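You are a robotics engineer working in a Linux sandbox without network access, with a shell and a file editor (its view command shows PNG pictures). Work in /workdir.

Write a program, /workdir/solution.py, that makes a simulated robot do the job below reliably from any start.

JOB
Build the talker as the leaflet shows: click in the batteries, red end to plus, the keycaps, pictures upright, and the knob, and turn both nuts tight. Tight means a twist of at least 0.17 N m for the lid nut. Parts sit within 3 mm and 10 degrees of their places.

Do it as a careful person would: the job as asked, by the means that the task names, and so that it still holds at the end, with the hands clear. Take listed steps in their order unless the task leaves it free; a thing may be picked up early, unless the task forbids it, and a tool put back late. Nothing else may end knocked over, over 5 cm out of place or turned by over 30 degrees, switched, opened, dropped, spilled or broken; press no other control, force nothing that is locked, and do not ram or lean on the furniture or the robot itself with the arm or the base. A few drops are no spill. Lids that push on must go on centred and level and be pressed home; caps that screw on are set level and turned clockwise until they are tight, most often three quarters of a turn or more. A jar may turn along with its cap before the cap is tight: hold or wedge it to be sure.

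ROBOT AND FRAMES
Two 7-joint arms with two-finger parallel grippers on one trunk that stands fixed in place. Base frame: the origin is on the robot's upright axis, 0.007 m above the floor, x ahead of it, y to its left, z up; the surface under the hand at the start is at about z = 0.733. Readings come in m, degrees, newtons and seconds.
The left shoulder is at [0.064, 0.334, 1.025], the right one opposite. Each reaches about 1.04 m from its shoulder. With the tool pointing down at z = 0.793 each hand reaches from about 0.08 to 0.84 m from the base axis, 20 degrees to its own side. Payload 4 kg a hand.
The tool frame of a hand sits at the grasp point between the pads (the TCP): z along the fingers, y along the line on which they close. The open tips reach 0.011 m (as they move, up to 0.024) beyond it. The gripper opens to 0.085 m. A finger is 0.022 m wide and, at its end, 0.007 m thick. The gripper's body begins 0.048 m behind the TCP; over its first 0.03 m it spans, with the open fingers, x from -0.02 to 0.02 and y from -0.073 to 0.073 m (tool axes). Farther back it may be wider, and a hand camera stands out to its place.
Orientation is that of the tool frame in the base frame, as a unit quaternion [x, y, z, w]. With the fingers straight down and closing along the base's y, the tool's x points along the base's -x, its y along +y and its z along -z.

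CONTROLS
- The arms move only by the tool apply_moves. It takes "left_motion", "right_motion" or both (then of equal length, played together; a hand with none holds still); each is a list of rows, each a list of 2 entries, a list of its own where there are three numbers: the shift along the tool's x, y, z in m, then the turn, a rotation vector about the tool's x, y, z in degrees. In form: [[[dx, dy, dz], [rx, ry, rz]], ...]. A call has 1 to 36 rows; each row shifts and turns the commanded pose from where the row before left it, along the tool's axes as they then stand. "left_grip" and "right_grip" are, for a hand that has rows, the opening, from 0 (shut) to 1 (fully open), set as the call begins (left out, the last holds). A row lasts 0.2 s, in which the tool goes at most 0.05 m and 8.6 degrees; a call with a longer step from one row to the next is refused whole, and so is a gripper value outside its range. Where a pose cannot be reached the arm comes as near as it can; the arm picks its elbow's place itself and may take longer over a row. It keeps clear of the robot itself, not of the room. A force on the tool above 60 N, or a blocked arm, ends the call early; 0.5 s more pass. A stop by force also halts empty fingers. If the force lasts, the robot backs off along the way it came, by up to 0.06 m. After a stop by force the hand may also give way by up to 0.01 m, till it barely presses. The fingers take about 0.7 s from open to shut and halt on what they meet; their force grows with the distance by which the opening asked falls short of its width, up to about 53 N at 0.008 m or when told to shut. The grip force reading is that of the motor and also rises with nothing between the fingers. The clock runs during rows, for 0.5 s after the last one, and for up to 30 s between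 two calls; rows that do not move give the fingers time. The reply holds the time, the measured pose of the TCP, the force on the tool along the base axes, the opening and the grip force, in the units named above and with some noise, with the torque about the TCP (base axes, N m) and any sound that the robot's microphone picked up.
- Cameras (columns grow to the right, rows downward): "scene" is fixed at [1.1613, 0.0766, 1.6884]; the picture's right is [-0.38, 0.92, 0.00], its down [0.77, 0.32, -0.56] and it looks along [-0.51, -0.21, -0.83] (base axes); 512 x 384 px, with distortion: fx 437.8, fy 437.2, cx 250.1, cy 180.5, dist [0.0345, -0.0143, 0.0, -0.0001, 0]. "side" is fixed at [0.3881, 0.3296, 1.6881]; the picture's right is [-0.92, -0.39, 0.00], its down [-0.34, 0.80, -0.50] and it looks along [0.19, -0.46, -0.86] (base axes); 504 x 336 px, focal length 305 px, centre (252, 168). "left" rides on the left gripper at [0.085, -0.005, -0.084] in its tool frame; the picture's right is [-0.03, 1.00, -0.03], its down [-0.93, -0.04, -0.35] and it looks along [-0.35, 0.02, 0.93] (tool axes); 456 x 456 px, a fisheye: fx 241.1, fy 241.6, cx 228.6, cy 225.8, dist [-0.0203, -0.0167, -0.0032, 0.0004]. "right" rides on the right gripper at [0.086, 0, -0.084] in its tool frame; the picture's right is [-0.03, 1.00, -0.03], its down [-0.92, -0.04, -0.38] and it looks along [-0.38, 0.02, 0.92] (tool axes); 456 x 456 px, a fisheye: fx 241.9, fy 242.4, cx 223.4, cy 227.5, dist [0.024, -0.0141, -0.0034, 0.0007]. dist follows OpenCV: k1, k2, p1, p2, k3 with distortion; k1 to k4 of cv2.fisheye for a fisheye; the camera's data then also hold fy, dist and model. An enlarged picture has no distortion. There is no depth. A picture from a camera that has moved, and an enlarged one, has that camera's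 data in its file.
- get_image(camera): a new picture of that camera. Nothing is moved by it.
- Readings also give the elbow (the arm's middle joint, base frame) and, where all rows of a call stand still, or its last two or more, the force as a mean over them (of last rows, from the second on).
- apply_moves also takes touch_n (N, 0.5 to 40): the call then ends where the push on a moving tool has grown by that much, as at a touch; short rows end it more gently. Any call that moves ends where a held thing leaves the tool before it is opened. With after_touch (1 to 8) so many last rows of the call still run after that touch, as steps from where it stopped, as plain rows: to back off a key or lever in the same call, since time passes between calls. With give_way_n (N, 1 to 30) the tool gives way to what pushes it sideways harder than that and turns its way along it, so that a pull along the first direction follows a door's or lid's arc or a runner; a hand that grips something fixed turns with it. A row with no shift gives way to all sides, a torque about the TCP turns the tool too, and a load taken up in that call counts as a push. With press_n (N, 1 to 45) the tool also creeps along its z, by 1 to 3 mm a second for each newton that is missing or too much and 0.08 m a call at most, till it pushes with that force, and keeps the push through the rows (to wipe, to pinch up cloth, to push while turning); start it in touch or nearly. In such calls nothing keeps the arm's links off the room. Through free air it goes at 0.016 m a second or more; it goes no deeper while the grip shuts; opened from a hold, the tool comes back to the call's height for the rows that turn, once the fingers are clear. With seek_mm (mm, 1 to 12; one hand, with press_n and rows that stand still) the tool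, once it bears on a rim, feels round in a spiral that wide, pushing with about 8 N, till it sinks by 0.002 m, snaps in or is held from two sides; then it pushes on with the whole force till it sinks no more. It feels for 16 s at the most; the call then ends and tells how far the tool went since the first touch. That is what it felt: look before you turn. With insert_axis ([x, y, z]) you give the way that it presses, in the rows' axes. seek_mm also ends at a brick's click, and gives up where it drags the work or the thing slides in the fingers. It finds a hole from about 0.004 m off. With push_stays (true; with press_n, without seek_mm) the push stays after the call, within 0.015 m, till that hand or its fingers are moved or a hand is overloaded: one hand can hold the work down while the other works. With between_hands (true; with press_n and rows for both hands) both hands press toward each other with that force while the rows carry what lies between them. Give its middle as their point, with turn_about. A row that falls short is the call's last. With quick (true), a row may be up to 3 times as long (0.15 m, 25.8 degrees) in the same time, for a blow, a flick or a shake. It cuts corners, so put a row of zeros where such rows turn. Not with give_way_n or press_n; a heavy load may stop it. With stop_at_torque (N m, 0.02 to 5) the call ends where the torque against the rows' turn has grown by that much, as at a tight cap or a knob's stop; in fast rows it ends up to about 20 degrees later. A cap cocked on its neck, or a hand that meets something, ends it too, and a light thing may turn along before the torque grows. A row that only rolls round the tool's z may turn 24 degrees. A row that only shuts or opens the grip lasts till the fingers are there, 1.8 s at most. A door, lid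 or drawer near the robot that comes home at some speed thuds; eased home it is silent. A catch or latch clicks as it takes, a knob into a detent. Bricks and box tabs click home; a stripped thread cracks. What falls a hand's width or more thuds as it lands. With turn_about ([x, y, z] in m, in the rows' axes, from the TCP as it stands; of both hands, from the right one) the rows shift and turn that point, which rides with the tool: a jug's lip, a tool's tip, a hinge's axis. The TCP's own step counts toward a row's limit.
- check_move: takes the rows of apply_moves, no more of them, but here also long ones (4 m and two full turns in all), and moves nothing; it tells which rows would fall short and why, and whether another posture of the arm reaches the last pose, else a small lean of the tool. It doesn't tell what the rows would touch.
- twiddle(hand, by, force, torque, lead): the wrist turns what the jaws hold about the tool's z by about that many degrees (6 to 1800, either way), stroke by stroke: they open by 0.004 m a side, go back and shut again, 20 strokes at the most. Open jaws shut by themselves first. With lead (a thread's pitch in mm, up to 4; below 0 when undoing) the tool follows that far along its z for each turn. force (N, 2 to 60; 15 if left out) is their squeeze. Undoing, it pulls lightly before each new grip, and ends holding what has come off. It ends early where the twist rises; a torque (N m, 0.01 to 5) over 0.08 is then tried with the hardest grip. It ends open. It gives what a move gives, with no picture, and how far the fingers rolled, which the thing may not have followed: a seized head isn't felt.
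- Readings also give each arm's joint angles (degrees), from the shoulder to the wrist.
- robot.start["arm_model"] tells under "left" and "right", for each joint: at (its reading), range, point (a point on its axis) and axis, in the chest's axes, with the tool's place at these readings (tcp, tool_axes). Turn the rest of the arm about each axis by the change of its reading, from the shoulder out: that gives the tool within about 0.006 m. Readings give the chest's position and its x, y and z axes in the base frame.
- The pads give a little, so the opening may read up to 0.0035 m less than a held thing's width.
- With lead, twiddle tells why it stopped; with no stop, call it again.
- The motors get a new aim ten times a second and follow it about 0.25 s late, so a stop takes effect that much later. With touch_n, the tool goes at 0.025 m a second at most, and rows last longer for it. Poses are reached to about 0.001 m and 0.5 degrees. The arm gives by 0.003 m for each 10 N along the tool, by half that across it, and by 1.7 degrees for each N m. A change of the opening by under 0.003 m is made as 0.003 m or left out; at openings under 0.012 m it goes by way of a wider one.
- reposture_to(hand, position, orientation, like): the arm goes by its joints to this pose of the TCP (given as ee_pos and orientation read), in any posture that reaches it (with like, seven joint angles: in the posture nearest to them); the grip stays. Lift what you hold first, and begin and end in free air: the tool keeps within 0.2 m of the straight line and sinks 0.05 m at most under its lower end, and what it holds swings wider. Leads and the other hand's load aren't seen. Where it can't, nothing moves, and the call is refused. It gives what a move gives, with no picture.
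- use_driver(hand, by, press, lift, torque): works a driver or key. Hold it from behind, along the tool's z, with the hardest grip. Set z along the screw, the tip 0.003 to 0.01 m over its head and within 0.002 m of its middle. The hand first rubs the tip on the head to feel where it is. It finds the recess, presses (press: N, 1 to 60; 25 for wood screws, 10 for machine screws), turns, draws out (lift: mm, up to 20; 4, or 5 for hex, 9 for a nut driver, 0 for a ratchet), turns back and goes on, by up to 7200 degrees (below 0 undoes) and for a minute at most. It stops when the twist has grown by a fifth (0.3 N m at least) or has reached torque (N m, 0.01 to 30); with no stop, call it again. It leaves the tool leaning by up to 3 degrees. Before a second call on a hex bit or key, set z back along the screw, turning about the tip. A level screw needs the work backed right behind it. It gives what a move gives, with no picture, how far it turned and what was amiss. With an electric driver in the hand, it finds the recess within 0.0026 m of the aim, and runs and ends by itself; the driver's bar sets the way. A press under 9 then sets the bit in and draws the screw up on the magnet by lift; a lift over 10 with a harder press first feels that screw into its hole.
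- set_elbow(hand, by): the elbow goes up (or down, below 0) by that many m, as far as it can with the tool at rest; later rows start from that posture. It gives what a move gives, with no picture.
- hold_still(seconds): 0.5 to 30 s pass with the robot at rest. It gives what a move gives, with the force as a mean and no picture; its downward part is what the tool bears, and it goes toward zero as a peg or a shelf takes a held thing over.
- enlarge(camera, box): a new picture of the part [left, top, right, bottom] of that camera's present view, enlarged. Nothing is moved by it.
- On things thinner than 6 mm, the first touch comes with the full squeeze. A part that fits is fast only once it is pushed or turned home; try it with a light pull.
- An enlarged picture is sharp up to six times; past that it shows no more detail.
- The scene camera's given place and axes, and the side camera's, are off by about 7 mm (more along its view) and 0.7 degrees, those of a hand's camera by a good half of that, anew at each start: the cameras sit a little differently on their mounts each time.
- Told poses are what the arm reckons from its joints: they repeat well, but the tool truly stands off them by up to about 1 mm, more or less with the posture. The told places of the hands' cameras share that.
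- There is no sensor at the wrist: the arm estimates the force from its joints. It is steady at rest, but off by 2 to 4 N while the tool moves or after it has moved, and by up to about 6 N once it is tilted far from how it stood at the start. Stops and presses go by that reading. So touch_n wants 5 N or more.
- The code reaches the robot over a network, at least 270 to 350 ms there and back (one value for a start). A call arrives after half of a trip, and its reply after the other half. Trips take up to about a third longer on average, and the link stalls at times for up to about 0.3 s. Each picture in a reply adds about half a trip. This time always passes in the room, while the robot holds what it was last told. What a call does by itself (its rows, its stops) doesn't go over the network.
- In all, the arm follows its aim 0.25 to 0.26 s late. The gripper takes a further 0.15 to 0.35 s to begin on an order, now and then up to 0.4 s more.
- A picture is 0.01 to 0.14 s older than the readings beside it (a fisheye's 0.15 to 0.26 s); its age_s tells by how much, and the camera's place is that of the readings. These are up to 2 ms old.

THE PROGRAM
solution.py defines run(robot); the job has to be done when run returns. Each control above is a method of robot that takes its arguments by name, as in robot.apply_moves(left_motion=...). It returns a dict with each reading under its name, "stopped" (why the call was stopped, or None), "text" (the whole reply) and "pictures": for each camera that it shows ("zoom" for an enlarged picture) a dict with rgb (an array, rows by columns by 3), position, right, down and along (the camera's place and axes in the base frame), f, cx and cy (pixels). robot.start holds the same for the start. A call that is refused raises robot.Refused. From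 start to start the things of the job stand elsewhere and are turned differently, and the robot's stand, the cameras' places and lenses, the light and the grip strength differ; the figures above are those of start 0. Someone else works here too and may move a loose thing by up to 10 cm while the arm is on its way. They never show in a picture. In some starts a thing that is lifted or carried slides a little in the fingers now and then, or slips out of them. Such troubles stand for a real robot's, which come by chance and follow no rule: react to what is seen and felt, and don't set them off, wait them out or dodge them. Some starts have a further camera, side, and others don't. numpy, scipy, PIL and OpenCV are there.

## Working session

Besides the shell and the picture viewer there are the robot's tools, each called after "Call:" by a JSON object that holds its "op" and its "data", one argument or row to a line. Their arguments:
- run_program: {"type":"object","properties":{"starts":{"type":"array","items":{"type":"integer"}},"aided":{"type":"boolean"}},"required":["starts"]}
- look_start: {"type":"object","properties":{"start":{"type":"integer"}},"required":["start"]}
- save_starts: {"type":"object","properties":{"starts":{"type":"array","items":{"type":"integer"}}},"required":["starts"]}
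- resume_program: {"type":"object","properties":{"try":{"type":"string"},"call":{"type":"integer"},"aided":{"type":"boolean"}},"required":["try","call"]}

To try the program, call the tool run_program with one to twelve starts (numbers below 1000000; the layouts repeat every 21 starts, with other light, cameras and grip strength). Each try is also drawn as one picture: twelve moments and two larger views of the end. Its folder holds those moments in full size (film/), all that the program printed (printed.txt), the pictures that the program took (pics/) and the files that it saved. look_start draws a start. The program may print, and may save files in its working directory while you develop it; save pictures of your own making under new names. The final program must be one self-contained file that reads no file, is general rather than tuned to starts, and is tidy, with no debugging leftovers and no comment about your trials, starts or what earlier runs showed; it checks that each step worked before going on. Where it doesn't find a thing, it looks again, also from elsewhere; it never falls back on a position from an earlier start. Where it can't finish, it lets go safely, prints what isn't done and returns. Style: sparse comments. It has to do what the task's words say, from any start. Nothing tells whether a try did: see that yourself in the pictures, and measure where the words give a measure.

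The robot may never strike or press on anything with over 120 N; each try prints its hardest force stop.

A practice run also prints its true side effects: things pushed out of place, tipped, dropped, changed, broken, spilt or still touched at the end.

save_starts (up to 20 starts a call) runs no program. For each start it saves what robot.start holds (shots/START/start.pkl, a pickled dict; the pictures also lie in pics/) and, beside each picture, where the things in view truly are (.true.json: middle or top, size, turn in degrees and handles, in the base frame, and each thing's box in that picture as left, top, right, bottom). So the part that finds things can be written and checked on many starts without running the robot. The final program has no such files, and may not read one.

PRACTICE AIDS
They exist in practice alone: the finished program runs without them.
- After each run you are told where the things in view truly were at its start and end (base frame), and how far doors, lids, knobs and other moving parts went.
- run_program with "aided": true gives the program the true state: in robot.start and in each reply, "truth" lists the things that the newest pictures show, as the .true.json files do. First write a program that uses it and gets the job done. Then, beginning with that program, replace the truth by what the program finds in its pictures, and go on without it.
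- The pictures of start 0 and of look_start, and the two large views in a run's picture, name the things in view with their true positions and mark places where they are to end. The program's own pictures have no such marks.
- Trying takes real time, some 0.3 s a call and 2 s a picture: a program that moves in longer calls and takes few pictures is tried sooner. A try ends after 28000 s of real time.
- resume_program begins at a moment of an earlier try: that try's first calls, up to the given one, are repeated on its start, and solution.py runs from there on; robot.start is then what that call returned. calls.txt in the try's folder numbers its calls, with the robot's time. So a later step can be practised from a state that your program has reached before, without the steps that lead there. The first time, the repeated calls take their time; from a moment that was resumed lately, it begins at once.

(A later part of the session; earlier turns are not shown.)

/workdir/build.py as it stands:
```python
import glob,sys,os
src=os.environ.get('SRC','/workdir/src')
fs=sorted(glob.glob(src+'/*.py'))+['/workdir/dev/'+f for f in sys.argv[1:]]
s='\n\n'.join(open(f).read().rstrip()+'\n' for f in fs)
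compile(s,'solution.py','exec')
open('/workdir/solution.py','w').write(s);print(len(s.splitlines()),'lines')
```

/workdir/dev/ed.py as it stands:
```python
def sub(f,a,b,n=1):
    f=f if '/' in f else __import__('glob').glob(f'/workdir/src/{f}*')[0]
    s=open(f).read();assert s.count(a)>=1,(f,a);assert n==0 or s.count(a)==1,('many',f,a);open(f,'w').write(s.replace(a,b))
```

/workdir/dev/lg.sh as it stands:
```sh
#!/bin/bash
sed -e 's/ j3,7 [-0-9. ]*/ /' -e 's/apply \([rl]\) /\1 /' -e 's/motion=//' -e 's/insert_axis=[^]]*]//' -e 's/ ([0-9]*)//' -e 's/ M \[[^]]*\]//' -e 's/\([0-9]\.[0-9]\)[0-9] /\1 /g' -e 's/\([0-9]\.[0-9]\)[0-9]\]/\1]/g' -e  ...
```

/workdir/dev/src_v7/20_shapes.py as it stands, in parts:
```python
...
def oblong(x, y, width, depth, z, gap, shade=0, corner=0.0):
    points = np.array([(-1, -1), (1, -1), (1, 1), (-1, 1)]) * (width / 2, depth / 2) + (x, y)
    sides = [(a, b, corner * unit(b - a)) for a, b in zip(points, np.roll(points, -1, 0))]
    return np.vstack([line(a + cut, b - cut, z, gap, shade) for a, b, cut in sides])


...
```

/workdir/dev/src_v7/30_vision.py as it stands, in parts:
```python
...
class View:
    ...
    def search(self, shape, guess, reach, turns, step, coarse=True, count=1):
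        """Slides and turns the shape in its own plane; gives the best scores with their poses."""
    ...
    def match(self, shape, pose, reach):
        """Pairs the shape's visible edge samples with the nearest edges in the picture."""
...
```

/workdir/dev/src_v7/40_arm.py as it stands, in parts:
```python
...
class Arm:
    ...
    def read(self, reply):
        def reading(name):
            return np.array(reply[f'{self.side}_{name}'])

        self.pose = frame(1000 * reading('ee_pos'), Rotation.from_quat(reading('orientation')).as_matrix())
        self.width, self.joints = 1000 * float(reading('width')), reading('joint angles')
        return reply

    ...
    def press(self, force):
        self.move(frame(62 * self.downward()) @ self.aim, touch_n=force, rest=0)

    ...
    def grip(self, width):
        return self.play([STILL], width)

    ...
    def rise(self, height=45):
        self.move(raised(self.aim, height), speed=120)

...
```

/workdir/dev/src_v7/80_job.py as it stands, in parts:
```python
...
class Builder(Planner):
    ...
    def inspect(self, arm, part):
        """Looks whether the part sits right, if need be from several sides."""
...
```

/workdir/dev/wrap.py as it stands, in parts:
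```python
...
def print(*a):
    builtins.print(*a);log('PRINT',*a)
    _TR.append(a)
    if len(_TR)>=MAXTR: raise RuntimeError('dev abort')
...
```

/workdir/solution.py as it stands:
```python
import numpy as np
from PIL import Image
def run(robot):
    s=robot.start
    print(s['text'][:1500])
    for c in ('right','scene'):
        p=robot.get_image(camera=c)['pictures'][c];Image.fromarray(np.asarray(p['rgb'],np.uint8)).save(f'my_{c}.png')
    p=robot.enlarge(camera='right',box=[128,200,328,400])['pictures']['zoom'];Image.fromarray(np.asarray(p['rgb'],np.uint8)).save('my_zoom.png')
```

View /tmp/m.png

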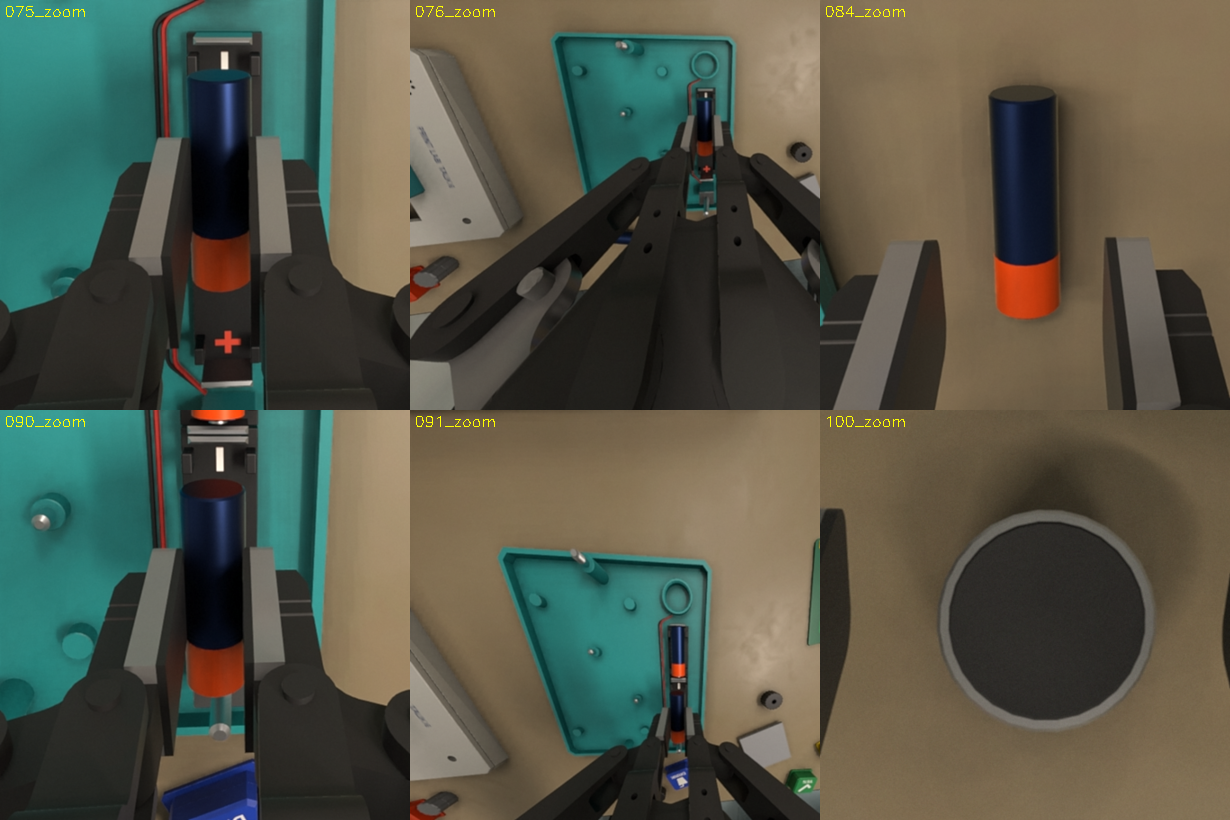

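Call:
{"op": "resume_program", "data": {
  "try": "093_start124",
  "call": 77
}}

```text
start 124: the program ran to its end; ended at 197 s after 3 calls; force stops 0; side effects: talker case is still touched; picture: runs/094_start124/film.png
truly, at the start (base frame, m): talker case middle [0.756, -0.019, 0.769], turned 178.0 degrees; speaker middle [0.543, 0.468, 0.758], turned 156.0 degrees; switch board middle [0.853, -0.304, 0.757], turned -78.0 degrees; talker lid middle [0.741, 0.262, 0.766], turned -177.0 degrees; battery middle [0.549, 0.012, 0.754], turned 156.0 degrees; battery middle [0.605, 0.046, 0.754], turned 77.0 degrees; more keycap middle [0.632, -0.321, 0.755], turned -145.0 degrees; drink keycap middle [0.597, -0.074, 0.755], turned 112.0 degrees; eat keycap middle [0.69, -0.4, 0.755], turned 14.0 degrees; yes keycap middle [0.562, -0.284, 0.755], turned 88.0 degrees; no keycap middle [0.552, 0.331, 0.755], turned 102.0 degrees; help keycap middle [0.576, -0.409, 0.755], turned 156.0 degrees; lid nut middle [0.556, -0.035, 0.753], turned 147.0 degrees; lid nut middle [0.72, -0.199, 0.753], turned -11.0 degrees; volume knob middle [0.575, 0.283, 0.756], turned -135.0 degrees; battery rest middle [0.639, -0.206, 0.751], turned 114.0 degrees
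truly, at the end (base frame, m): talker case middle [0.757, -0.02, 0.769], turned 178.0 degrees; speaker middle [0.543, 0.468, 0.758], turned 156.0 degrees; switch board middle [0.853, -0.304, 0.757], turned -78.0 degrees; talker lid middle [0.741, 0.262, 0.766], turned -177.0 degrees; battery middle [0.782, -0.078, 0.765], turned 178.0 degrees; battery middle [0.726, -0.077, 0.765], turned 178.0 degrees; more keycap middle [0.632, -0.321, 0.755], turned -145.0 degrees; drink keycap middle [0.597, -0.074, 0.755], turned 112.0 degrees; eat keycap middle [0.69, -0.4, 0.755], turned 14.0 degrees; yes keycap middle [0.562, -0.284, 0.755], turned 88.0 degrees; no keycap middle [0.552, 0.331, 0.755], turned 102.0 degrees; help keycap middle [0.576, -0.409, 0.755], turned 156.0 degrees; lid nut middle [0.556, -0.035, 0.753], turned 147.0 degrees; lid nut middle [0.72, -0.199, 0.753], turned -11.0 degrees; volume knob middle [0.575, 0.283, 0.756], turned -135.0 degrees; battery rest middle [0.639, -0.206, 0.751], turned 114.0 degrees
time_s: 195.7
left_ee_pos: [0.3405, 0.2703, 0.9601]
left_orientation: [1.0, -0.003, -0.001, -0.002]
left_ft_force: [-1.0, 0.3, -0.5]
left_mean force: [-1.0, 0.37, -0.46]
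left_wrist_torque: [-0.35, -0.12, -0.31]
left_width: 0.0
left_finger_force: 23.3
left_joint angles: [10.9, 3.6, -1.1, 120.3, 0.3, 56.2, -11.9]
left_elbow: [0.087, 0.33, 1.4448]
right_ee_pos: [0.724, -0.0772, 0.7818]
right_orientation: [0.996, -0.019, 0.088, -0.001]
right_ft_force: [-0.1, 0.7, 2.0]
right_mean force: [-1.02, 0.49, 2.15]
right_wrist_torque: [-0.06, 0.04, -0.05]
right_width: 0.0211
right_finger_force: 17.9
right_joint angles: [21.7, 62.8, -2.1, 51.7, 6.9, 56.3, -28.0]
right_elbow: [0.4101, -0.1968, 1.2169]
right joints allow a turn about the tool's z of: [170.0, -220.0]
chest position: [0.0001, -0.0001, 1.0246]
chest axes: [[1.0, 0.0, -0.0001], [0.0, 1.0, 0.0], [0.0001, 0.0, 1.0]]
```

Call:
{"op": "resume_program", "data": {
  "try": "093_start124",
  "call": 76
}}

```text
start 124: the program ran to its end; ended at 195 s after 3 calls; force stops 0; side effects: talker case is still touched; talker cell is still touched; picture: runs/095_start124/film.png
truly, at the start (base frame, m): talker case middle [0.756, -0.019, 0.769], turned 178.0 degrees; speaker middle [0.543, 0.468, 0.758], turned 156.0 degrees; switch board middle [0.853, -0.304, 0.757], turned -78.0 degrees; talker lid middle [0.741, 0.262, 0.766], turned -177.0 degrees; battery middle [0.549, 0.012, 0.754], turned 156.0 degrees; battery middle [0.605, 0.046, 0.754], turned 77.0 degrees; more keycap middle [0.632, -0.321, 0.755], turned -145.0 degrees; drink keycap middle [0.597, -0.074, 0.755], turned 112.0 degrees; eat keycap middle [0.69, -0.4, 0.755], turned 14.0 degrees; yes keycap middle [0.562, -0.284, 0.755], turned 88.0 degrees; no keycap middle [0.552, 0.331, 0.755], turned 102.0 degrees; help keycap middle [0.576, -0.409, 0.755], turned 156.0 degrees; lid nut middle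 [0.556, -0.035, 0.753], turned 147.0 degrees; lid nut middle [0.72, -0.199, 0.753], turned -11.0 degrees; volume knob middle [0.575, 0.283, 0.756], turned -135.0 degrees; battery rest middle [0.639, -0.206, 0.751], turned 114.0 degrees
truly, at the end (base frame, m): talker case middle [0.756, -0.02, 0.769], turned 178.0 degrees; speaker middle [0.543, 0.468, 0.758], turned 156.0 degrees; switch board middle [0.853, -0.304, 0.757], turned -78.0 degrees; talker lid middle [0.741, 0.262, 0.766], turned -177.0 degrees; battery middle [0.781, -0.079, 0.764], turned 178.0 degrees; battery middle [0.725, -0.077, 0.764], turned 178.0 degrees; more keycap middle [0.632, -0.321, 0.755], turned -145.0 degrees; drink keycap middle [0.597, -0.074, 0.755], turned 112.0 degrees; eat keycap middle [0.69, -0.4, 0.755], turned 14.0 degrees; yes keycap middle [0.562, -0.284, 0.755], turned 88.0 degrees; no keycap middle [0.552, 0.331, 0.755], turned 102.0 degrees; help keycap middle [0.576, -0.409, 0.755], turned 156.0 degrees; lid nut middle [0.556, -0.035, 0.753], turned 147.0 degrees; lid nut middle [0.72, -0.199, 0.753], turned -11.0 degrees; volume knob middle [0.575, 0.283, 0.756], turned -135.0 degrees; battery rest middle [0.639, -0.206, 0.751], turned 114.0 degrees
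time_s: 193.3
left_ee_pos: [0.3403, 0.2703, 0.9601]
left_orientation: [1.0, -0.003, 0.0, -0.002]
left_ft_force: [-1.1, 0.4, -0.4]
left_wrist_torque: [-0.36, -0.13, -0.31]
left_width: 0.0
left_finger_force: 22.0
left_joint angles: [10.9, 3.6, -1.1, 120.3, 0.3, 56.2, -11.9]
left_elbow: [0.0871, 0.33, 1.4452]
right_ee_pos: [0.7233, -0.0776, 0.7829]
right_orientation: [0.996, -0.019, 0.089, -0.002]
right_ft_force: [-3.7, 0.6, 5.0]
right_wrist_torque: [-0.16, 0.04, -0.03]
right_width: 0.0139
right_finger_force: 27.7
right_joint angles: [21.6, 62.6, -2.1, 52.2, 6.9, 56.0, -27.9]
right_elbow: [0.409, -0.1981, 1.2192]
right joints allow a turn about the tool's z of: [170.0, -220.0]
chest position: [-0.0001, -0.0001, 1.0246]
chest axes: [[1.0, 0.0, 0.0001], [0.0, 1.0, 0.0], [-0.0001, 0.0, 1.0]]
heard: snap
stopped in row 2 (right hand): the force on the tool changed by as much as was asked; the commanded pose now lies on the row's line, as far along as the tool got
```

```bash
cd /workdir; python3 mont.py 2 1.3 runs/095_start124/my_right.png runs/095_start124/my_zoom.png runs/094_start124/my_right.png runs/094_start124/my_zoom.png; grep -n "SLOTS\|CASE = \|CELL = " -A3 src/20_shapes.py | head -60
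```

```text
162:SLOTS = [(-26.7, 58.0), (29.2, 58.0)]
163-STUDS = [(-94.0, -12.0), (94.0, -12.0)]
164-RING, SHAFT = (-78.8, 58.0), (80.0, 58.0)
165-CAP_EDGES = [oblong(0, 0, 36.1, 36.1, 14.25, 3, corner=3.5), oblong(0, 0, 33.1, 33.1, 15.9, 2.5, corner=2.5),
--
187:    for x, y in SLOTS:
188-        edges += [oblong(x - 18.65, y, 7.7, 2.5, 10.35, 1.2, 1),
189-                  polygon(plus + (x + 18.65, y), 10.35, 2)]
190-    edges.append(circle(*SHAFT, 3.5, 43, 10))
--
226:CASE, BOARD, LID, CELL = case_shape(), board_shape(), lid_shape(), Cell()
227-KEYCAPS = {name: keycap_shape(name) for name in KEYS}
228-SPEAKER = Shape((38, 38), 21, [circle(0, 0, 33.85, 21, 60, -1), circle(0, 0, 38, 20.3, 30)], [],
229-                drum(0, 0, 38, 0, 20.2), period=0)
```

View /tmp/m.png

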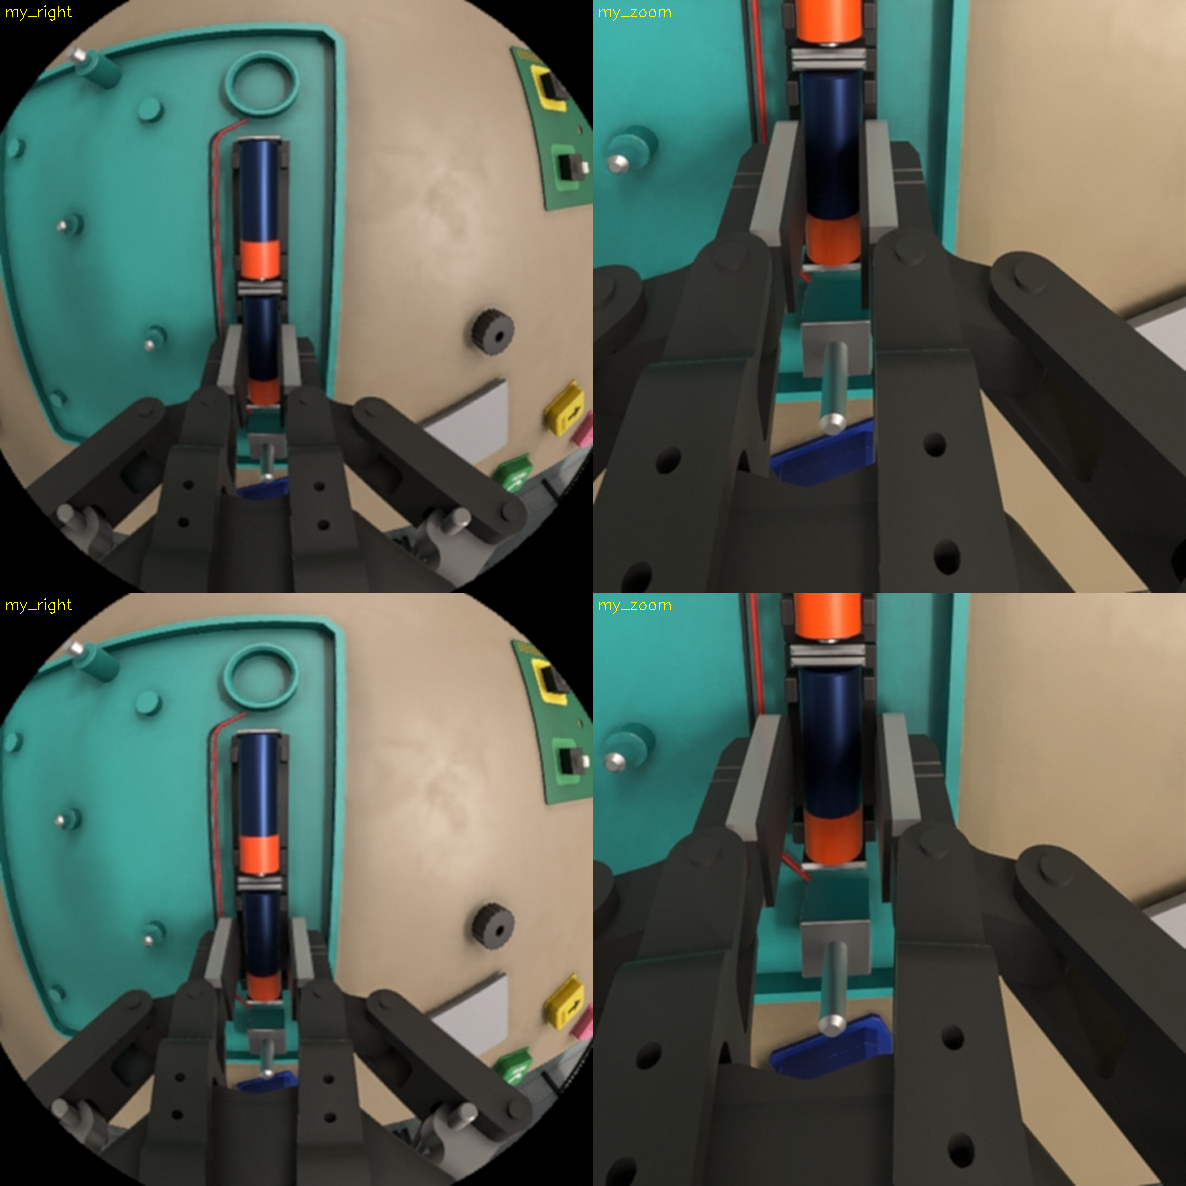

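```bash
cd /workdir; SRC=/workdir/dev/src_v7 python3 build.py; grep -h -m3 "grip=0\.[1-9]" runs/089_start117/log.txt | cut -c1-260; cat > dev/rel.py <<'E'
import glob,re,numpy as np
rows=[]
for f in sorted(glob.glob('/workdir/runs/*/log.txt')):
    ctx='';prev=None
    for l in open(f):
        if l.startswith('##'): ctx=l.strip()[:40]
        m=re.match(r'(\d+) [\d.]+ \(\d+\) (apply|twidd) ([rl]) (.*?)\[.* w ([\d.]+) ([\d.]+)',l)
        if not m: continue
        g=re.search(r'grip=([\d.]+)',m[4]);w,fo=float(m[5]),float(m[6])
        if g and float(g[1])>0: rows.append((f.split('/')[3],int(m[1]),ctx,85*float(g[1]),w,fo,'motion=1 ' in l))
        if m[2]=='twidd': rows.append((f.split('/')[3],int(m[1]),'TW',w,w,fo,False))
for name,R in (('single',[r for r in rows if r[6]]),('moving',[r for r in rows if not r[6] and r[2]!='TW']),('twiddle',[r for r in rows if r[2]=='TW'])):
    a=np.array([(r[4]-r[3],r[5]) for r in R]);print(name,len(a),'dw',np.percentile(a[:,0],[0,.1,1,50,99,99.9,100]).round(1),'force',np.percentile(a[:,1],[50,99,99.9,100]).round(1))
    for r in [r for r in R if r[5]>1][-22:]: print('  ',r[0],r[1],r[2],round(r[3],1),r[4],r[5])
E
python3 dev/rel.py; sed -n 170,200p src/20_shapes.py
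```

```text
1802 lines
54 152.1 (187) apply l motion=16 grip=0.565 [563.50 23.10 809.80 yaw -4.36 tilt 0.34] F [0.7, -0.7, 0.3] M [-0.04, -0.26, 0.01] w 48.0 0.0 j3,7 -8.4 -32.3 0.354 0.186  
62 166.6 (202) apply l motion=1 grip=0.566 [560.20 239.90 765.30 yaw -9.52 tilt 0.23] F [2.4, 1.2, 0.4] M [-0.16, 0.1, 0.05] w 48.4 0.1 j3,7 -11.1 -10.3 0.368 0.319  
65 175.2 (208) apply r motion=15 grip=0.185 [695.70 -140.00 815.10 yaw -9.64 tilt 0.32] F [0.0, -1.2, -1.6] M [0.31, -0.15, -0.06] w 16.1 0.2 j3,7 -8.2 -30.0 0.419 -0.248  
single 2225 dw [-5.  -0.7 -0.5  0.1  1.1  2.1  3.3] force [ 0.1  0.7 18.1 20.8]
   038_start19 65 ## click_in right battery call 63 19.1 14.1 2.3
   038_start7 125 ## click_in left battery call 123 18.9 19.2 1.1
   051_start10 120 ## click_in left battery call 118 18.9 19.1 1.4
   051_start20 180 ## click_in right battery call 178 18.9 20.9 20.8
   051_start5 96 ## click_in right battery call 95 19.0 21.3 15.0
   067_start9 6  22.0 24.0 18.2
   067_start9 15  22.0 24.0 17.4
   067_start9 24  22.0 24.0 15.6
   067_start9 33  22.0 24.0 17.6
   067_start9 42  22.0 24.0 15.9
   067_start9 51  22.0 24.0 15.8
   067_start9 60  22.0 24.0 16.1
   067_start9 69  22.0 24.0 15.7
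   067_start9 78  22.0 24.0 15.7
   071_start4 93 ## click_in right battery call 91 19.0 19.6 1.4
   081_start15 65 ## click_in right battery call 63 19.1 21.3 18.3
   084_start16 85 ## click_in right battery call 83 18.6 18.9 1.4
   084_start6 87 ## click_in right battery call 85 19.1 20.3 16.7
   089_start108 89 ## click_in right battery call 87 18.7 22.0 16.5
   089_start117 107 ## click_in right battery call 105 19.1 19.6 2.3
moving 6174 dw [-1.5 -0.8 -0.5  0.1  0.9  2.9  2.9] force [0.1 0.3 5.8 6.5]
   028_start13 79  21.0 23.9 4.4
   029_start13 5  21.0 23.9 4.9
   029_start13 7  21.0 23.9 4.6
   029_start13 9  21.0 23.9 5.9
   029_start13 11  21.0 23.9 4.2
   029_start13 13  21.0 23.9 4.7
   029_start13 16  21.0 23.9 5.8
   029_start13 18  21.0 23.9 4.9
   029_start13 20  21.0 23.9 6.2
   029_start13 22  21.0 23.9 4.5
   029_start13 24  21.0 23.9 4.1
   029_start13 27  21.0 23.5 3.9
   029_start13 29  21.0 23.5 4.6
   029_start13 31  21.0 23.5 4.3
   029_start13 33  21.0 23.5 4.1
   029_start13 35  21.0 23.9 4.1
   029_start13 38  21.0 23.9 3.9
   029_start13 40  21.0 23.9 6.5
   029_start13 42  21.0 23.9 4.5
   029_start13 44  21.0 23.9 6.1
   029_start13 46  21.0 23.9 4.0
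   029_start13 49  21.0 23.9 5.4
twiddle 2200 dw [0. 0. 0. 0. 0. 0. 0.] force [0.1 0.2 0.7 0.8]
def keycap_shape(name):
    _, shade, picture = KEYS[name]
    marks = [polygon(1.007 * np.array(picture), 16, 0.7, shade), CAP_EDGES[0]]
    if name == 'help':
        marks.append(circle(0, -3.25, 4.8, 16, 20, shade))
    return Shape((41, 41), 16, marks, CAP_EDGES[1:], CAP_SOLIDS)


def case_shape():
    arm, bar = 3.85, 1.25
    plus = np.array([(arm, -bar), (arm, bar), (bar, bar), (bar, arm), (-bar, arm), (-bar, bar),
                     (-arm, bar), (-arm, -bar), (-bar, -bar), (-bar, -arm), (bar, -arm), (bar, -bar)])
    marks = [octagon(215.8, 179.8, 7.05, 13, 5), oblong(0, 0, 208.5, 172.5, 13, 6, corner=8),
             oblong(0, 0, 208.5, 172.5, 6.25, 6, corner=8),
             circle(*RING, 28.9, 12.6, 20), oblong(*SHAFT, 17.6, 17.6, 21.8, 2, corner=1),
             oblong(1.1, 58, 111.2, 21.6, 10.35, 4, -1, corner=1)]
    edges = [circle(x, y, 9.3, 11.6, 10) for x in (-72, 72) for y in (12, -72)]
    for x, y in SLOTS:
        edges += [oblong(x - 18.65, y, 7.7, 2.5, 10.35, 1.2, 1),
                  polygon(plus + (x + 18.65, y), 10.35, 2)]
    edges.append(circle(*SHAFT, 3.5, 43, 10))
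    solids = [block(0, 0, 208, 172, 0, 6.1), *walls(215.6, 179.6, 3.4, 12.8), *drum(*RING, 28.6, 0, 12.4),
              block(*SHAFT, 17.6, 17.6, 0, 21.6), block(*SHAFT, 6, 6, 0, 42.8),
              block(1.1, 58, 111, 21.4, 0, 10.2), block(-27, -30, 5, 5, 0, 19), block(27, 8, 5, 5, 0, 19)]
    for stud in STUDS:
        edges += [circle(*stud, 11.9, 27.5, 16), circle(*stud, 4.05, 40.2, 10)]
        solids += [block(*stud, 11, 11, 0, 27.3), block(*stud, 6, 6, 0, 40)]
    solids += [block(x, 58, width, 20, 0, 21) for x, width in ((-54, 3), (1.2, 5), (56.5, 3))]
    return Shape((216, 180), 13, marks, edges, solids)
```

```bash
cd /workdir; for p in "051 20 180" "081 15 65" "084 6 87" "089 108 89"; do set -- $p; dev/lg.sh $1 $2 | grep -A1 -B1 "^$3 " | cut -c1-150; done
cd dev; python3 - <<'E'
from ed import sub
import inspect,ed
print(inspect.getsource(ed))
E
```

```text
179 375.2 r touch_n=38 2 [731.9 -112.3 768.5 y169.0 t9.7] F [-3.6 -3.6 2.8] w 13.9 36.2 {STOP2 'heard': 'snap' 'stopped in row 2 (right hand)': "the f
180 377.2 r 1 grip=0.222 [731.5 -113.4 767.3 y169.0 t9.8] F [1.2 -2.9 -0.4] w 20.9 20.8 
181 378.6 r 3 [731.6 -112.5 812.7 y169.0 t9.8] F [-0.9 -1.9 -3.5] w 20.9 20.6 
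64 172.9 r touch_n=38 2 [639.0 113.1 775.6 y170.1 t16.5] F [-3.0 -0.7 4.8] w 14.1 48.7 {STOP2 'heard': 'snap' 'stopped in row 2 (right hand)': "the fo
65 174.8 r 1 grip=0.225 [640.1 112.8 774.1 y170.2 t16.5] F [-1.2 -1.8 2.3] w 21.3 18.3 
66 176.2 r 3 [639.4 113.1 818.7 y170.2 t16.5] F [-0.5 0.1 1.3] w 17.3 0.0 {'stopped': 'stopped in row 3 (right hand): the held thing left the tool; th
86 216.7 r touch_n=38 2 [734.2 -168.2 773.0 y86.2 t8.6] F [-0.5 -0.4 2.6] w 14.1 26.0 {STOP2 'heard': 'snap' 'stopped in row 2 (right hand)': "the for
87 219.4 r 1 grip=0.225 [734.0 -168.2 772.1 y86.2 t8.2] F [1.7 0.5 0.3] w 20.3 16.7 
88 220.8 r 3 [734.3 -167.7 818.1 y86.5 t8.2] F [1.1 1.6 -0.5] w 19.5 0.1 {'stopped': 'stopped in row 3 (right hand): the held thing left the tool; the
88 227.2 r touch_n=38 2 [728.9 -31.1 767.3 y-91.3 t9.0] F [-1.9 -1.2 3.7] w 13.7 44.7 {STOP2 'heard': 'snap' 'stopped in row 2 (right hand)': "the for
89 229.9 r 1 grip=0.2 [729.4 -30.7 766.8 y-91.3 t8.9] F [-2.5 -0.3 0.0] w 22.0 16.5 
90 232.1 r 3 [729.4 -31.6 810.6 y-91.2 t9.1] F [-3.1 -1.2 -1.2] w 21.7 16.1 
def sub(f,a,b,n=1):
    f=f if '/' in f else __import__('glob').glob(f'/workdir/src/{f}*')[0]
    s=open(f).read();assert s.count(a)>=1,(f,a);assert n==0 or s.count(a)==1,('many',f,a);open(f,'w').write(s.replace(a,b))
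```

View /workdir/runs/093_start128/film.png

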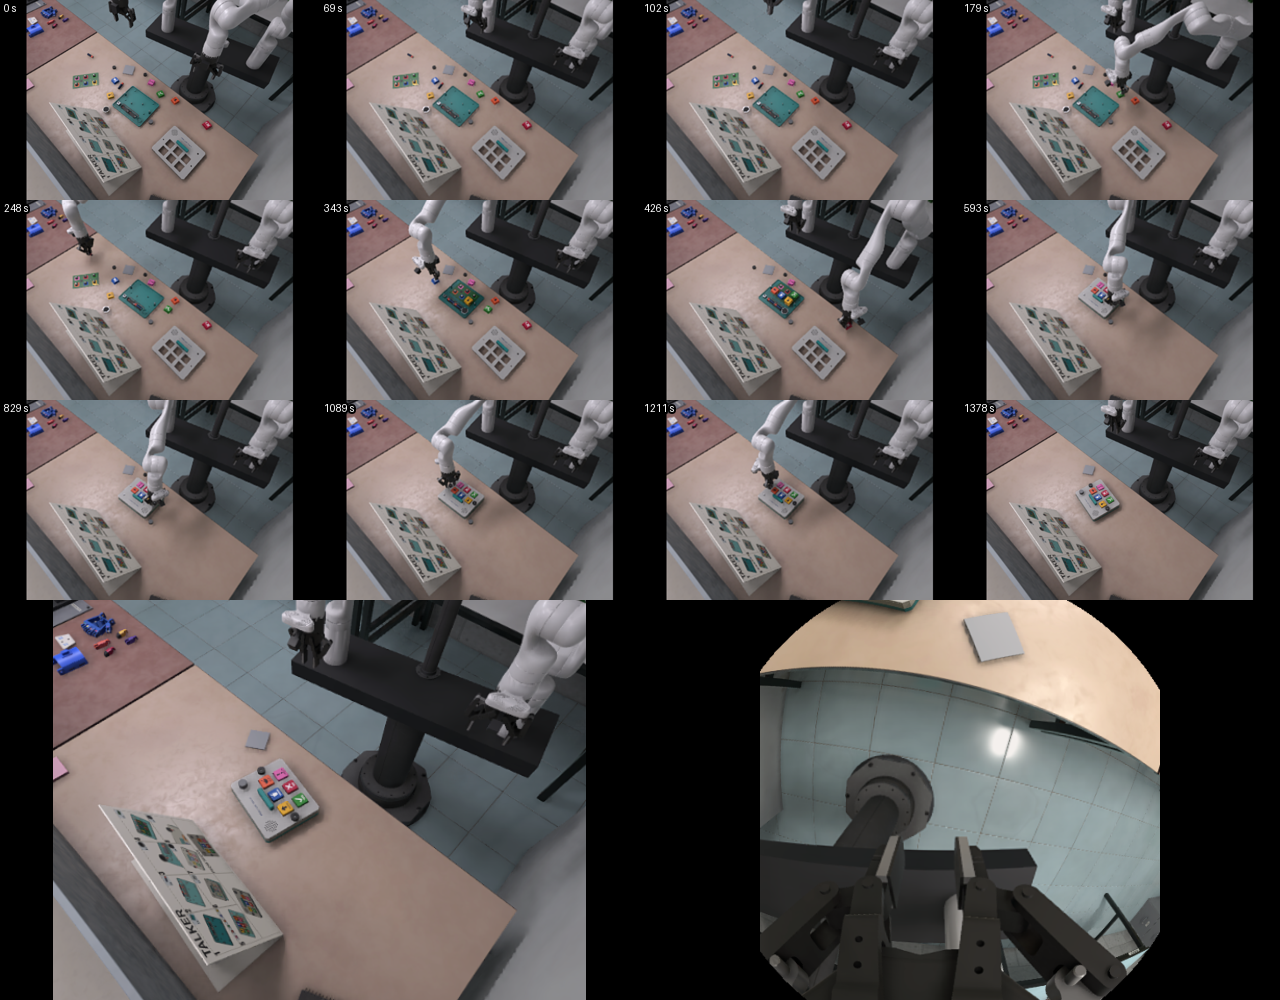

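View /workdir/runs/093_start129/film.png

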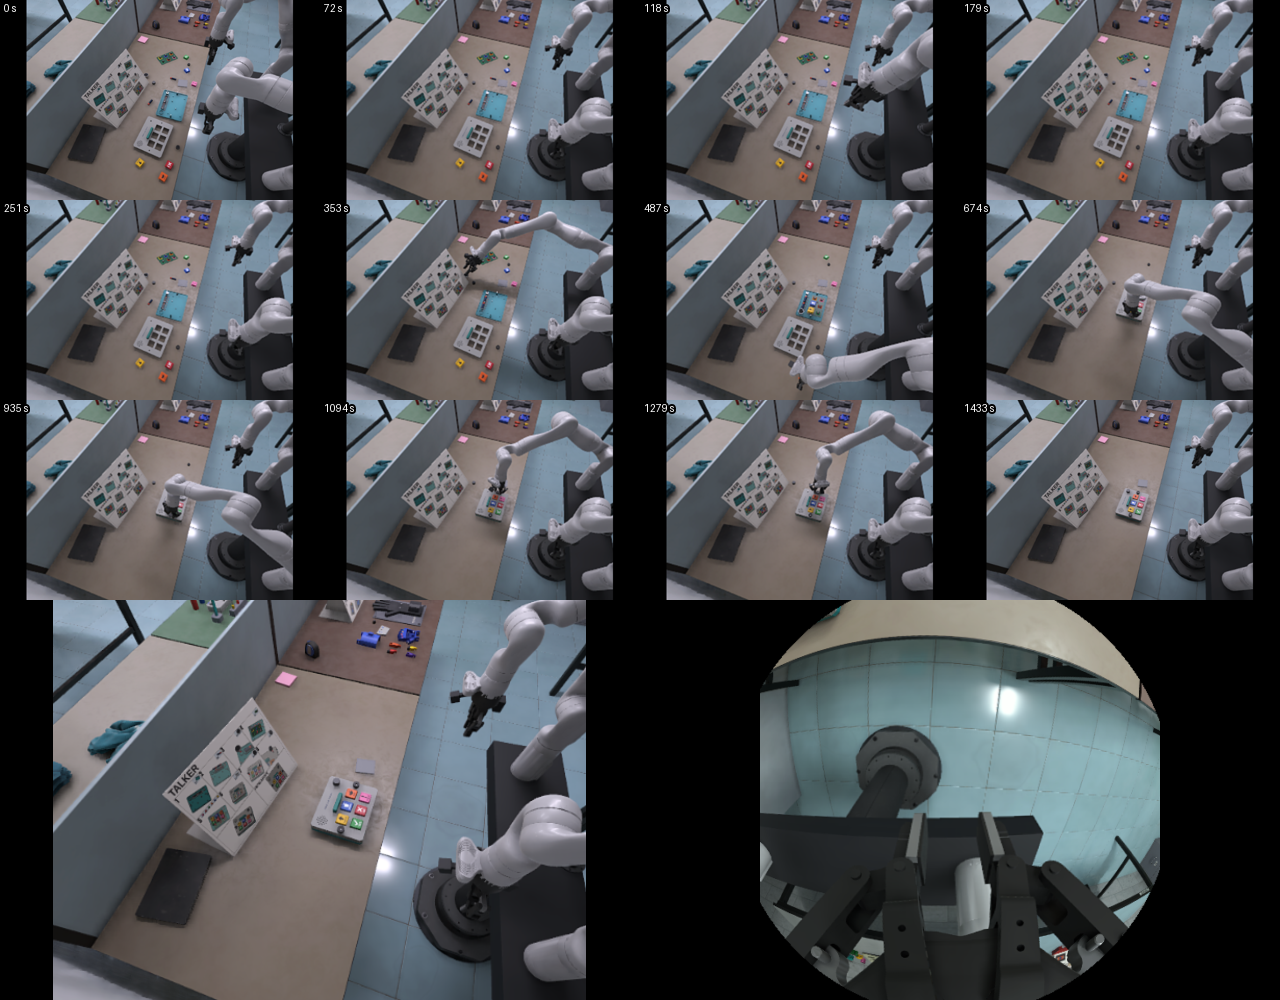

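```bash
cd /workdir/dev; grep -n "squeeze" ../src/*.py; python3 - <<'E'
from ed import sub
sub('40',"""        self.width, self.joints = 1000 * float(reading('width')), reading('joint angles')
""","""        self.width, self.squeeze = 1000 * float(reading('width')), float(reading('finger_force'))
        self.joints = reading('joint angles')
""")
sub('40',"""    def let_go(self, gap):
        self.load = None
        self.grip(self.width + 2 * gap)
        self.rise()
""","""    def release(self, gap):
        \"\"\"Opens each finger by the gap, and further for as long as something wider is caught between them.\"\"\"
        self.load = None
        for width in itertools.count(self.width + 2 * gap, 5):
            self.grip(width)
            if self.squeeze < 2 or self.width < width - 1:
                return

    def let_go(self, gap):
        self.release(gap)
        self.rise()
""")
sub('40',"""        self.grip(self.width + 8)
        return stopped""","""        self.release(4)
        return stopped""")
sub('80',"""            arm.press(CLICK_FORCE)
        arm.let_go(SEAT_GAP)
""","""            arm.press(CLICK_FORCE)
        arm.let_go(PICK_GAP if arm.width < HOLDER_WIDTH else SEAT_GAP)
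""")
sub('20',"SLOTS = [(-26.7, 58.0), (29.2, 58.0)]\n","SLOTS, HOLDER_WIDTH = [(-26.7, 58.0), (29.2, 58.0)], 21.6\n")
sub('20',"oblong(1.1, 58, 111.2, 21.6, 10.35","oblong(1.1, 58, 111.2, HOLDER_WIDTH, 10.35")
E
cat > anom.py <<'E'
import glob,re,collections
C=collections.defaultdict(list)
for f in sorted(glob.glob('/workdir/runs/*/log.txt')):
    run=f.split('/')[3]
    if int(run[:3])<45: continue
    L=open(f).read().split('\n');ctx=''
    for i,l in enumerate(L):
        if l.startswith('## '): ctx=l.split()[1]
        m=re.match(r'(\d+) [\d.]+ \(\d+\) (apply|twidd|repos) ([rl]) (.*?)\[.*? F \[(.*?)\].* w ([\d.]+) ([\d.]+)(.*)',l)
        if not m: continue
        told=any(x.startswith('PRINT') for x in L[max(0,i-3):i+4])
        opts=' '.join(k for k in('touch_n','press_n','stop_at','seek') if k in l[:140]) or m[2]
        for kind,pat in(('stop',r"'stopped': .(.{0,110})"),('heard',r"'heard': '(.*?)'")):
            s=re.search(pat,m[8])
            if s: C[(kind,ctx,opts,re.sub(r'[\d.]+|left hand|right hand|stopped in row ','',s[1])[:60],told)].append(f'{run}:{m[1]}')
        F=[float(x) for x in m[5].split(',')]
        if opts=='apply' and sum(x*x for x in F)**.5>11: C[('force',ctx,opts,'',told)].append(f'{run}:{m[1]}')
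for k in sorted(C): print(len(C[k]),*k,*[x.replace('_start','/') for x in C[k][-3:]])
E
python3 anom.py | cut -c1-170; cat rp.py
```

```text
196 force  apply  False 080/9:42 080/9:51 080/9:69
63 force straddle apply  False 089/117:472 089/117:483 089/117:494
5 force tighten apply  False 071/6:475 071/9:335 071/9:474
1 heard clear_hands apply thud True 090/108:50
169 heard click_in touch_n snap False 089/117:147 089/117:160 089/117:245
19 heard click_in touch_n snap True 084/9:684 089/117:727 091/1:86
15 heard seat press_n snap False 084/9:129 089/108:269 089/117:232
12 heard seat press_n seek snap False 084/16:161 084/19:226 089/117:174
36 heard seat touch_n snap False 084/9:197 089/108:242 089/117:268
1 heard set_down apply thud, thud True 051/16:120
4 stop  apply  (): the held thing left the tool; the commanded pose is now False 056/7:24 056/7:50 056/7:89
11 stop  press_n stop_at  (): the torque grew by the amount asked; the commanded pose False 070/11:5 070/11:13 070/11:21
14 stop  stop_at  (): the torque grew by the amount asked; the commanded pose False 054/7:72 077/11:15 083/11:15
37 stop  touch_n  (): the force on the tool changed by as much as was asked;  False 065/9:38 065/9:43 065/9:44
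1 stop  twidd the twist at the wrist rose to the torque asked for', 'finge False 054/7:27
7 stop  twidd the twist at the wrist rose to the torque asked for', 'strok False 082/4:50 082/4:55 083/11:31
3 stop click_in apply  (): the held thing left the tool; the commanded pose is now False 051/5:97 081/15:66 084/6:88
177 stop click_in touch_n  (): the force on the tool changed by as much as was asked;  False 089/117:160 089/117:245 089/117:721
24 stop click_in touch_n  (): the force on the tool changed by as much as was asked;  True 084/9:684 089/117:727 091/1:86
11 stop seat apply  (): the held thing left the tool; the commanded pose is now True 089/108:122 089/108:330 089/117:183
17 stop seat press_n seek  (): it sank and bears again, or is held from two sides; the False 084/19:611 084/6:99 089/117:720
1 stop seat press_n seek  (): it sank and bears again, or is held from two sides; the True 048/12:421
210 stop seat touch_n  (): the force on the tool changed by as much as was asked;  False 089/117:268 089/117:718 091/1:85
1 stop seat touch_n  (): the force on the tool changed by as much as was asked;  True 048/7:827
2 stop set_down apply  (): the held thing left the tool; the commanded pose is now True 071/206:72 081/6:318
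1 stop set_down touch_n  (): the force on the tool changed by as much as was asked;  False 051/10:440
12 stop straddle stop_at  (): the torque grew by the amount asked; the commanded pose False 084/6:408 089/117:618 089/117:629
28 stop straddle twidd the twist at the wrist rose to the torque asked for', 'strok False 084/6:416 084/6:562 089/117:662
3 stop straddle twidd the twist at the wrist rose to the torque asked for', 'strok True 084/9:444 084/9:666 089/117:502
1 stop take apply  (): the arm was blocked (hand on something outside); the co False 047/4:60
2 stop take apply  (): the held thing left the tool; the commanded pose is now True 089/108:166 090/108:49
37 stop take touch_n  (): the force on the tool changed by as much as was asked;  False 092/13:61 092/4:61 092/4:526
7 stop take touch_n  (): the force on the tool changed by as much as was asked;  True 049/4:376 049/4:422 049/4:468
3 stop tighten press_n stop_at  (): the torque grew by the amount asked; the commanded pose False 071/202:311 071/202:430 071/4:526
1 stop tighten stop_at  (): the torque grew by the amount asked; the commanded pose False 081/18:321
13 stop tighten twidd the twist at the wrist rose to the torque asked for', 'finge False 084/9:326 084/9:550 089/117:386
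26 stop tighten twidd the twist at the wrist rose to the torque asked for', 'strok False 084/6:376 084/6:522 089/117:608
"""offline replay of calibrate + take_stock from a run's pictures"""
import sys,glob,pickle,re,json,os,time
sys.path.insert(0,'/workdir')
import solution as S
from solution import *
np.set_printoptions(suppress=True,precision=2,linewidth=200)
def ps(T): return f"[{T[0,3]:.1f} {T[1,3]:.1f} {T[2,3]:.1f} yaw {yaw_of(T):.1f}]"
def shape_name(sh):
    for k,v in {**vars(S),**KEYCAPS}.items():
        if v is sh: return k
class Fake:
    class Refused(Exception): pass
    def __init__(s,d):
        s.files=sorted([f for f in glob.glob(d+'/pics/*.png') if '/000_' not in f],key=lambda s:int(s.split('/')[-1].split('_')[0]));s.i=0
        s.start=pickle.load(open('/workdir/shots/0/start.pkl','rb'))
        for side in('left','right'):
            p0=s.start['pictures'][side];T0=frame(1000*np.array(s.start[side+'_ee_pos']),Rotation.from_quat(s.start[side+'_orientation']).as_matrix())
            T=camera_pose(json.load(open(f'{d}/pics/000_{side}.json')))@inv(camera_pose(p0))@T0
            s.start[side+'_ee_pos']=T[:3,3]/1000;s.start[side+'_orientation']=Rotation.from_matrix(T[:3,:3]).as_quat()
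        f=f"/workdir/shots/{d.split('start')[-1]}/start.pkl"
        if os.path.exists(f): s.start=pickle.load(open(f,'rb'))
    def peek(s):
        f=s.files[s.i];p=json.load(open(f[:-3]+'json'));p['rgb']=cv2.imread(f)[...,::-1];return p
    def nxt(s): p=s.peek();s.i+=1;return p
    def get_image(s,camera): assert camera in s.files[s.i],s.files[s.i];return dict(pictures={camera:s.nxt()})
    def enlarge(s,camera,box): assert 'zoom' in s.files[s.i];return dict(pictures={'zoom':s.nxt()})
def travel(self,arm,target,width=None,margin=None):
    arm.pose=camera_pose(arm.robot.peek())@inv(arm.mount);arm.width=width
Bench.travel=travel
def rep(self,pose): self.pose=pose
Arm.reposture=rep
_h=View.hunt
def hunt(self,shape,h):
    q,T=_h(self,shape,h);print('  hunt',shape_name(shape),'R' if self.eye[1]<0 else 'L',f'{q:.2f}',ps(T),f'{q-apart(T,self.pose)/1500:.2f}');return q,T
View.hunt=hunt
def replay(d):
    b=Builder(Fake(d));b.calibrate();return b
if __name__=='__main__':
    b=replay(sys.argv[1]);b.take_stock()
    for p in b.loose: print(p.name,ps(p.pose))
```

```bash
cd /workdir; python3 build.py; timeout 500 python3 dev/rp.py runs/093_start129 2>&1 | grep -i "nut\|knob\|Trouble"; grep -n "^NUT\|^KNOB" -A2 src/20_shapes.py; python3 - <<'E'
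import json,glob
for f in glob.glob('/workdir/shots/3/pics/*.true.json')[:1]: print(open(f).read()[:300])
E
```

```text
1810 lines
  hunt NUT R 0.71 [622.4 -410.9 731.2 yaw -87.2] 0.62
  hunt NUT R 0.33 [932.8 -35.5 731.1 yaw 7.7] 0.02
  hunt NUT L 0.48 [575.1 280.5 731.1 yaw -8.0] 0.43
  hunt KNOB R 0.74 [849.9 -151.8 731.3 yaw -76.8] 0.52
  hunt KNOB L 0.73 [849.6 -151.3 731.1 yaw -168.7] 0.42
  hunt NUT R 0.31 [375.9 -239.2 731.1 yaw -1.5] 0.14
  hunt NUT L 0.56 [575.9 282.1 731.0 yaw 74.5] 0.40
  hunt NUT R 0.27 [924.3 -57.1 731.1 yaw 83.3] 0.08
  hunt NUT L 0.36 [1149.3 -186.6 731.1 yaw -86.6] -0.08
    raise Trouble(f'not to be seen: {names(missing)}')
solution.Trouble: not to be seen: nut
230:NUT = Shape((24, 24), 12, [circle(0, 0, 22.85, 11.9, 72, 0, 18, 0.35), circle(0, 0, 6.6, 12, 28)], [],
231-            drum(0, 0, 24, 0, 11.7), period=20)
232:KNOB = Shape((26, 26), 17, [circle(0, 0, 23.7, 17, 72, 0, 12, 0.45),
233-                            circle(0, 0, 25.0, 16.3, 72, 0, 12, 0.45)], [],
234-             drum(0, 0, 26, 0, 16.2), period=30)
```

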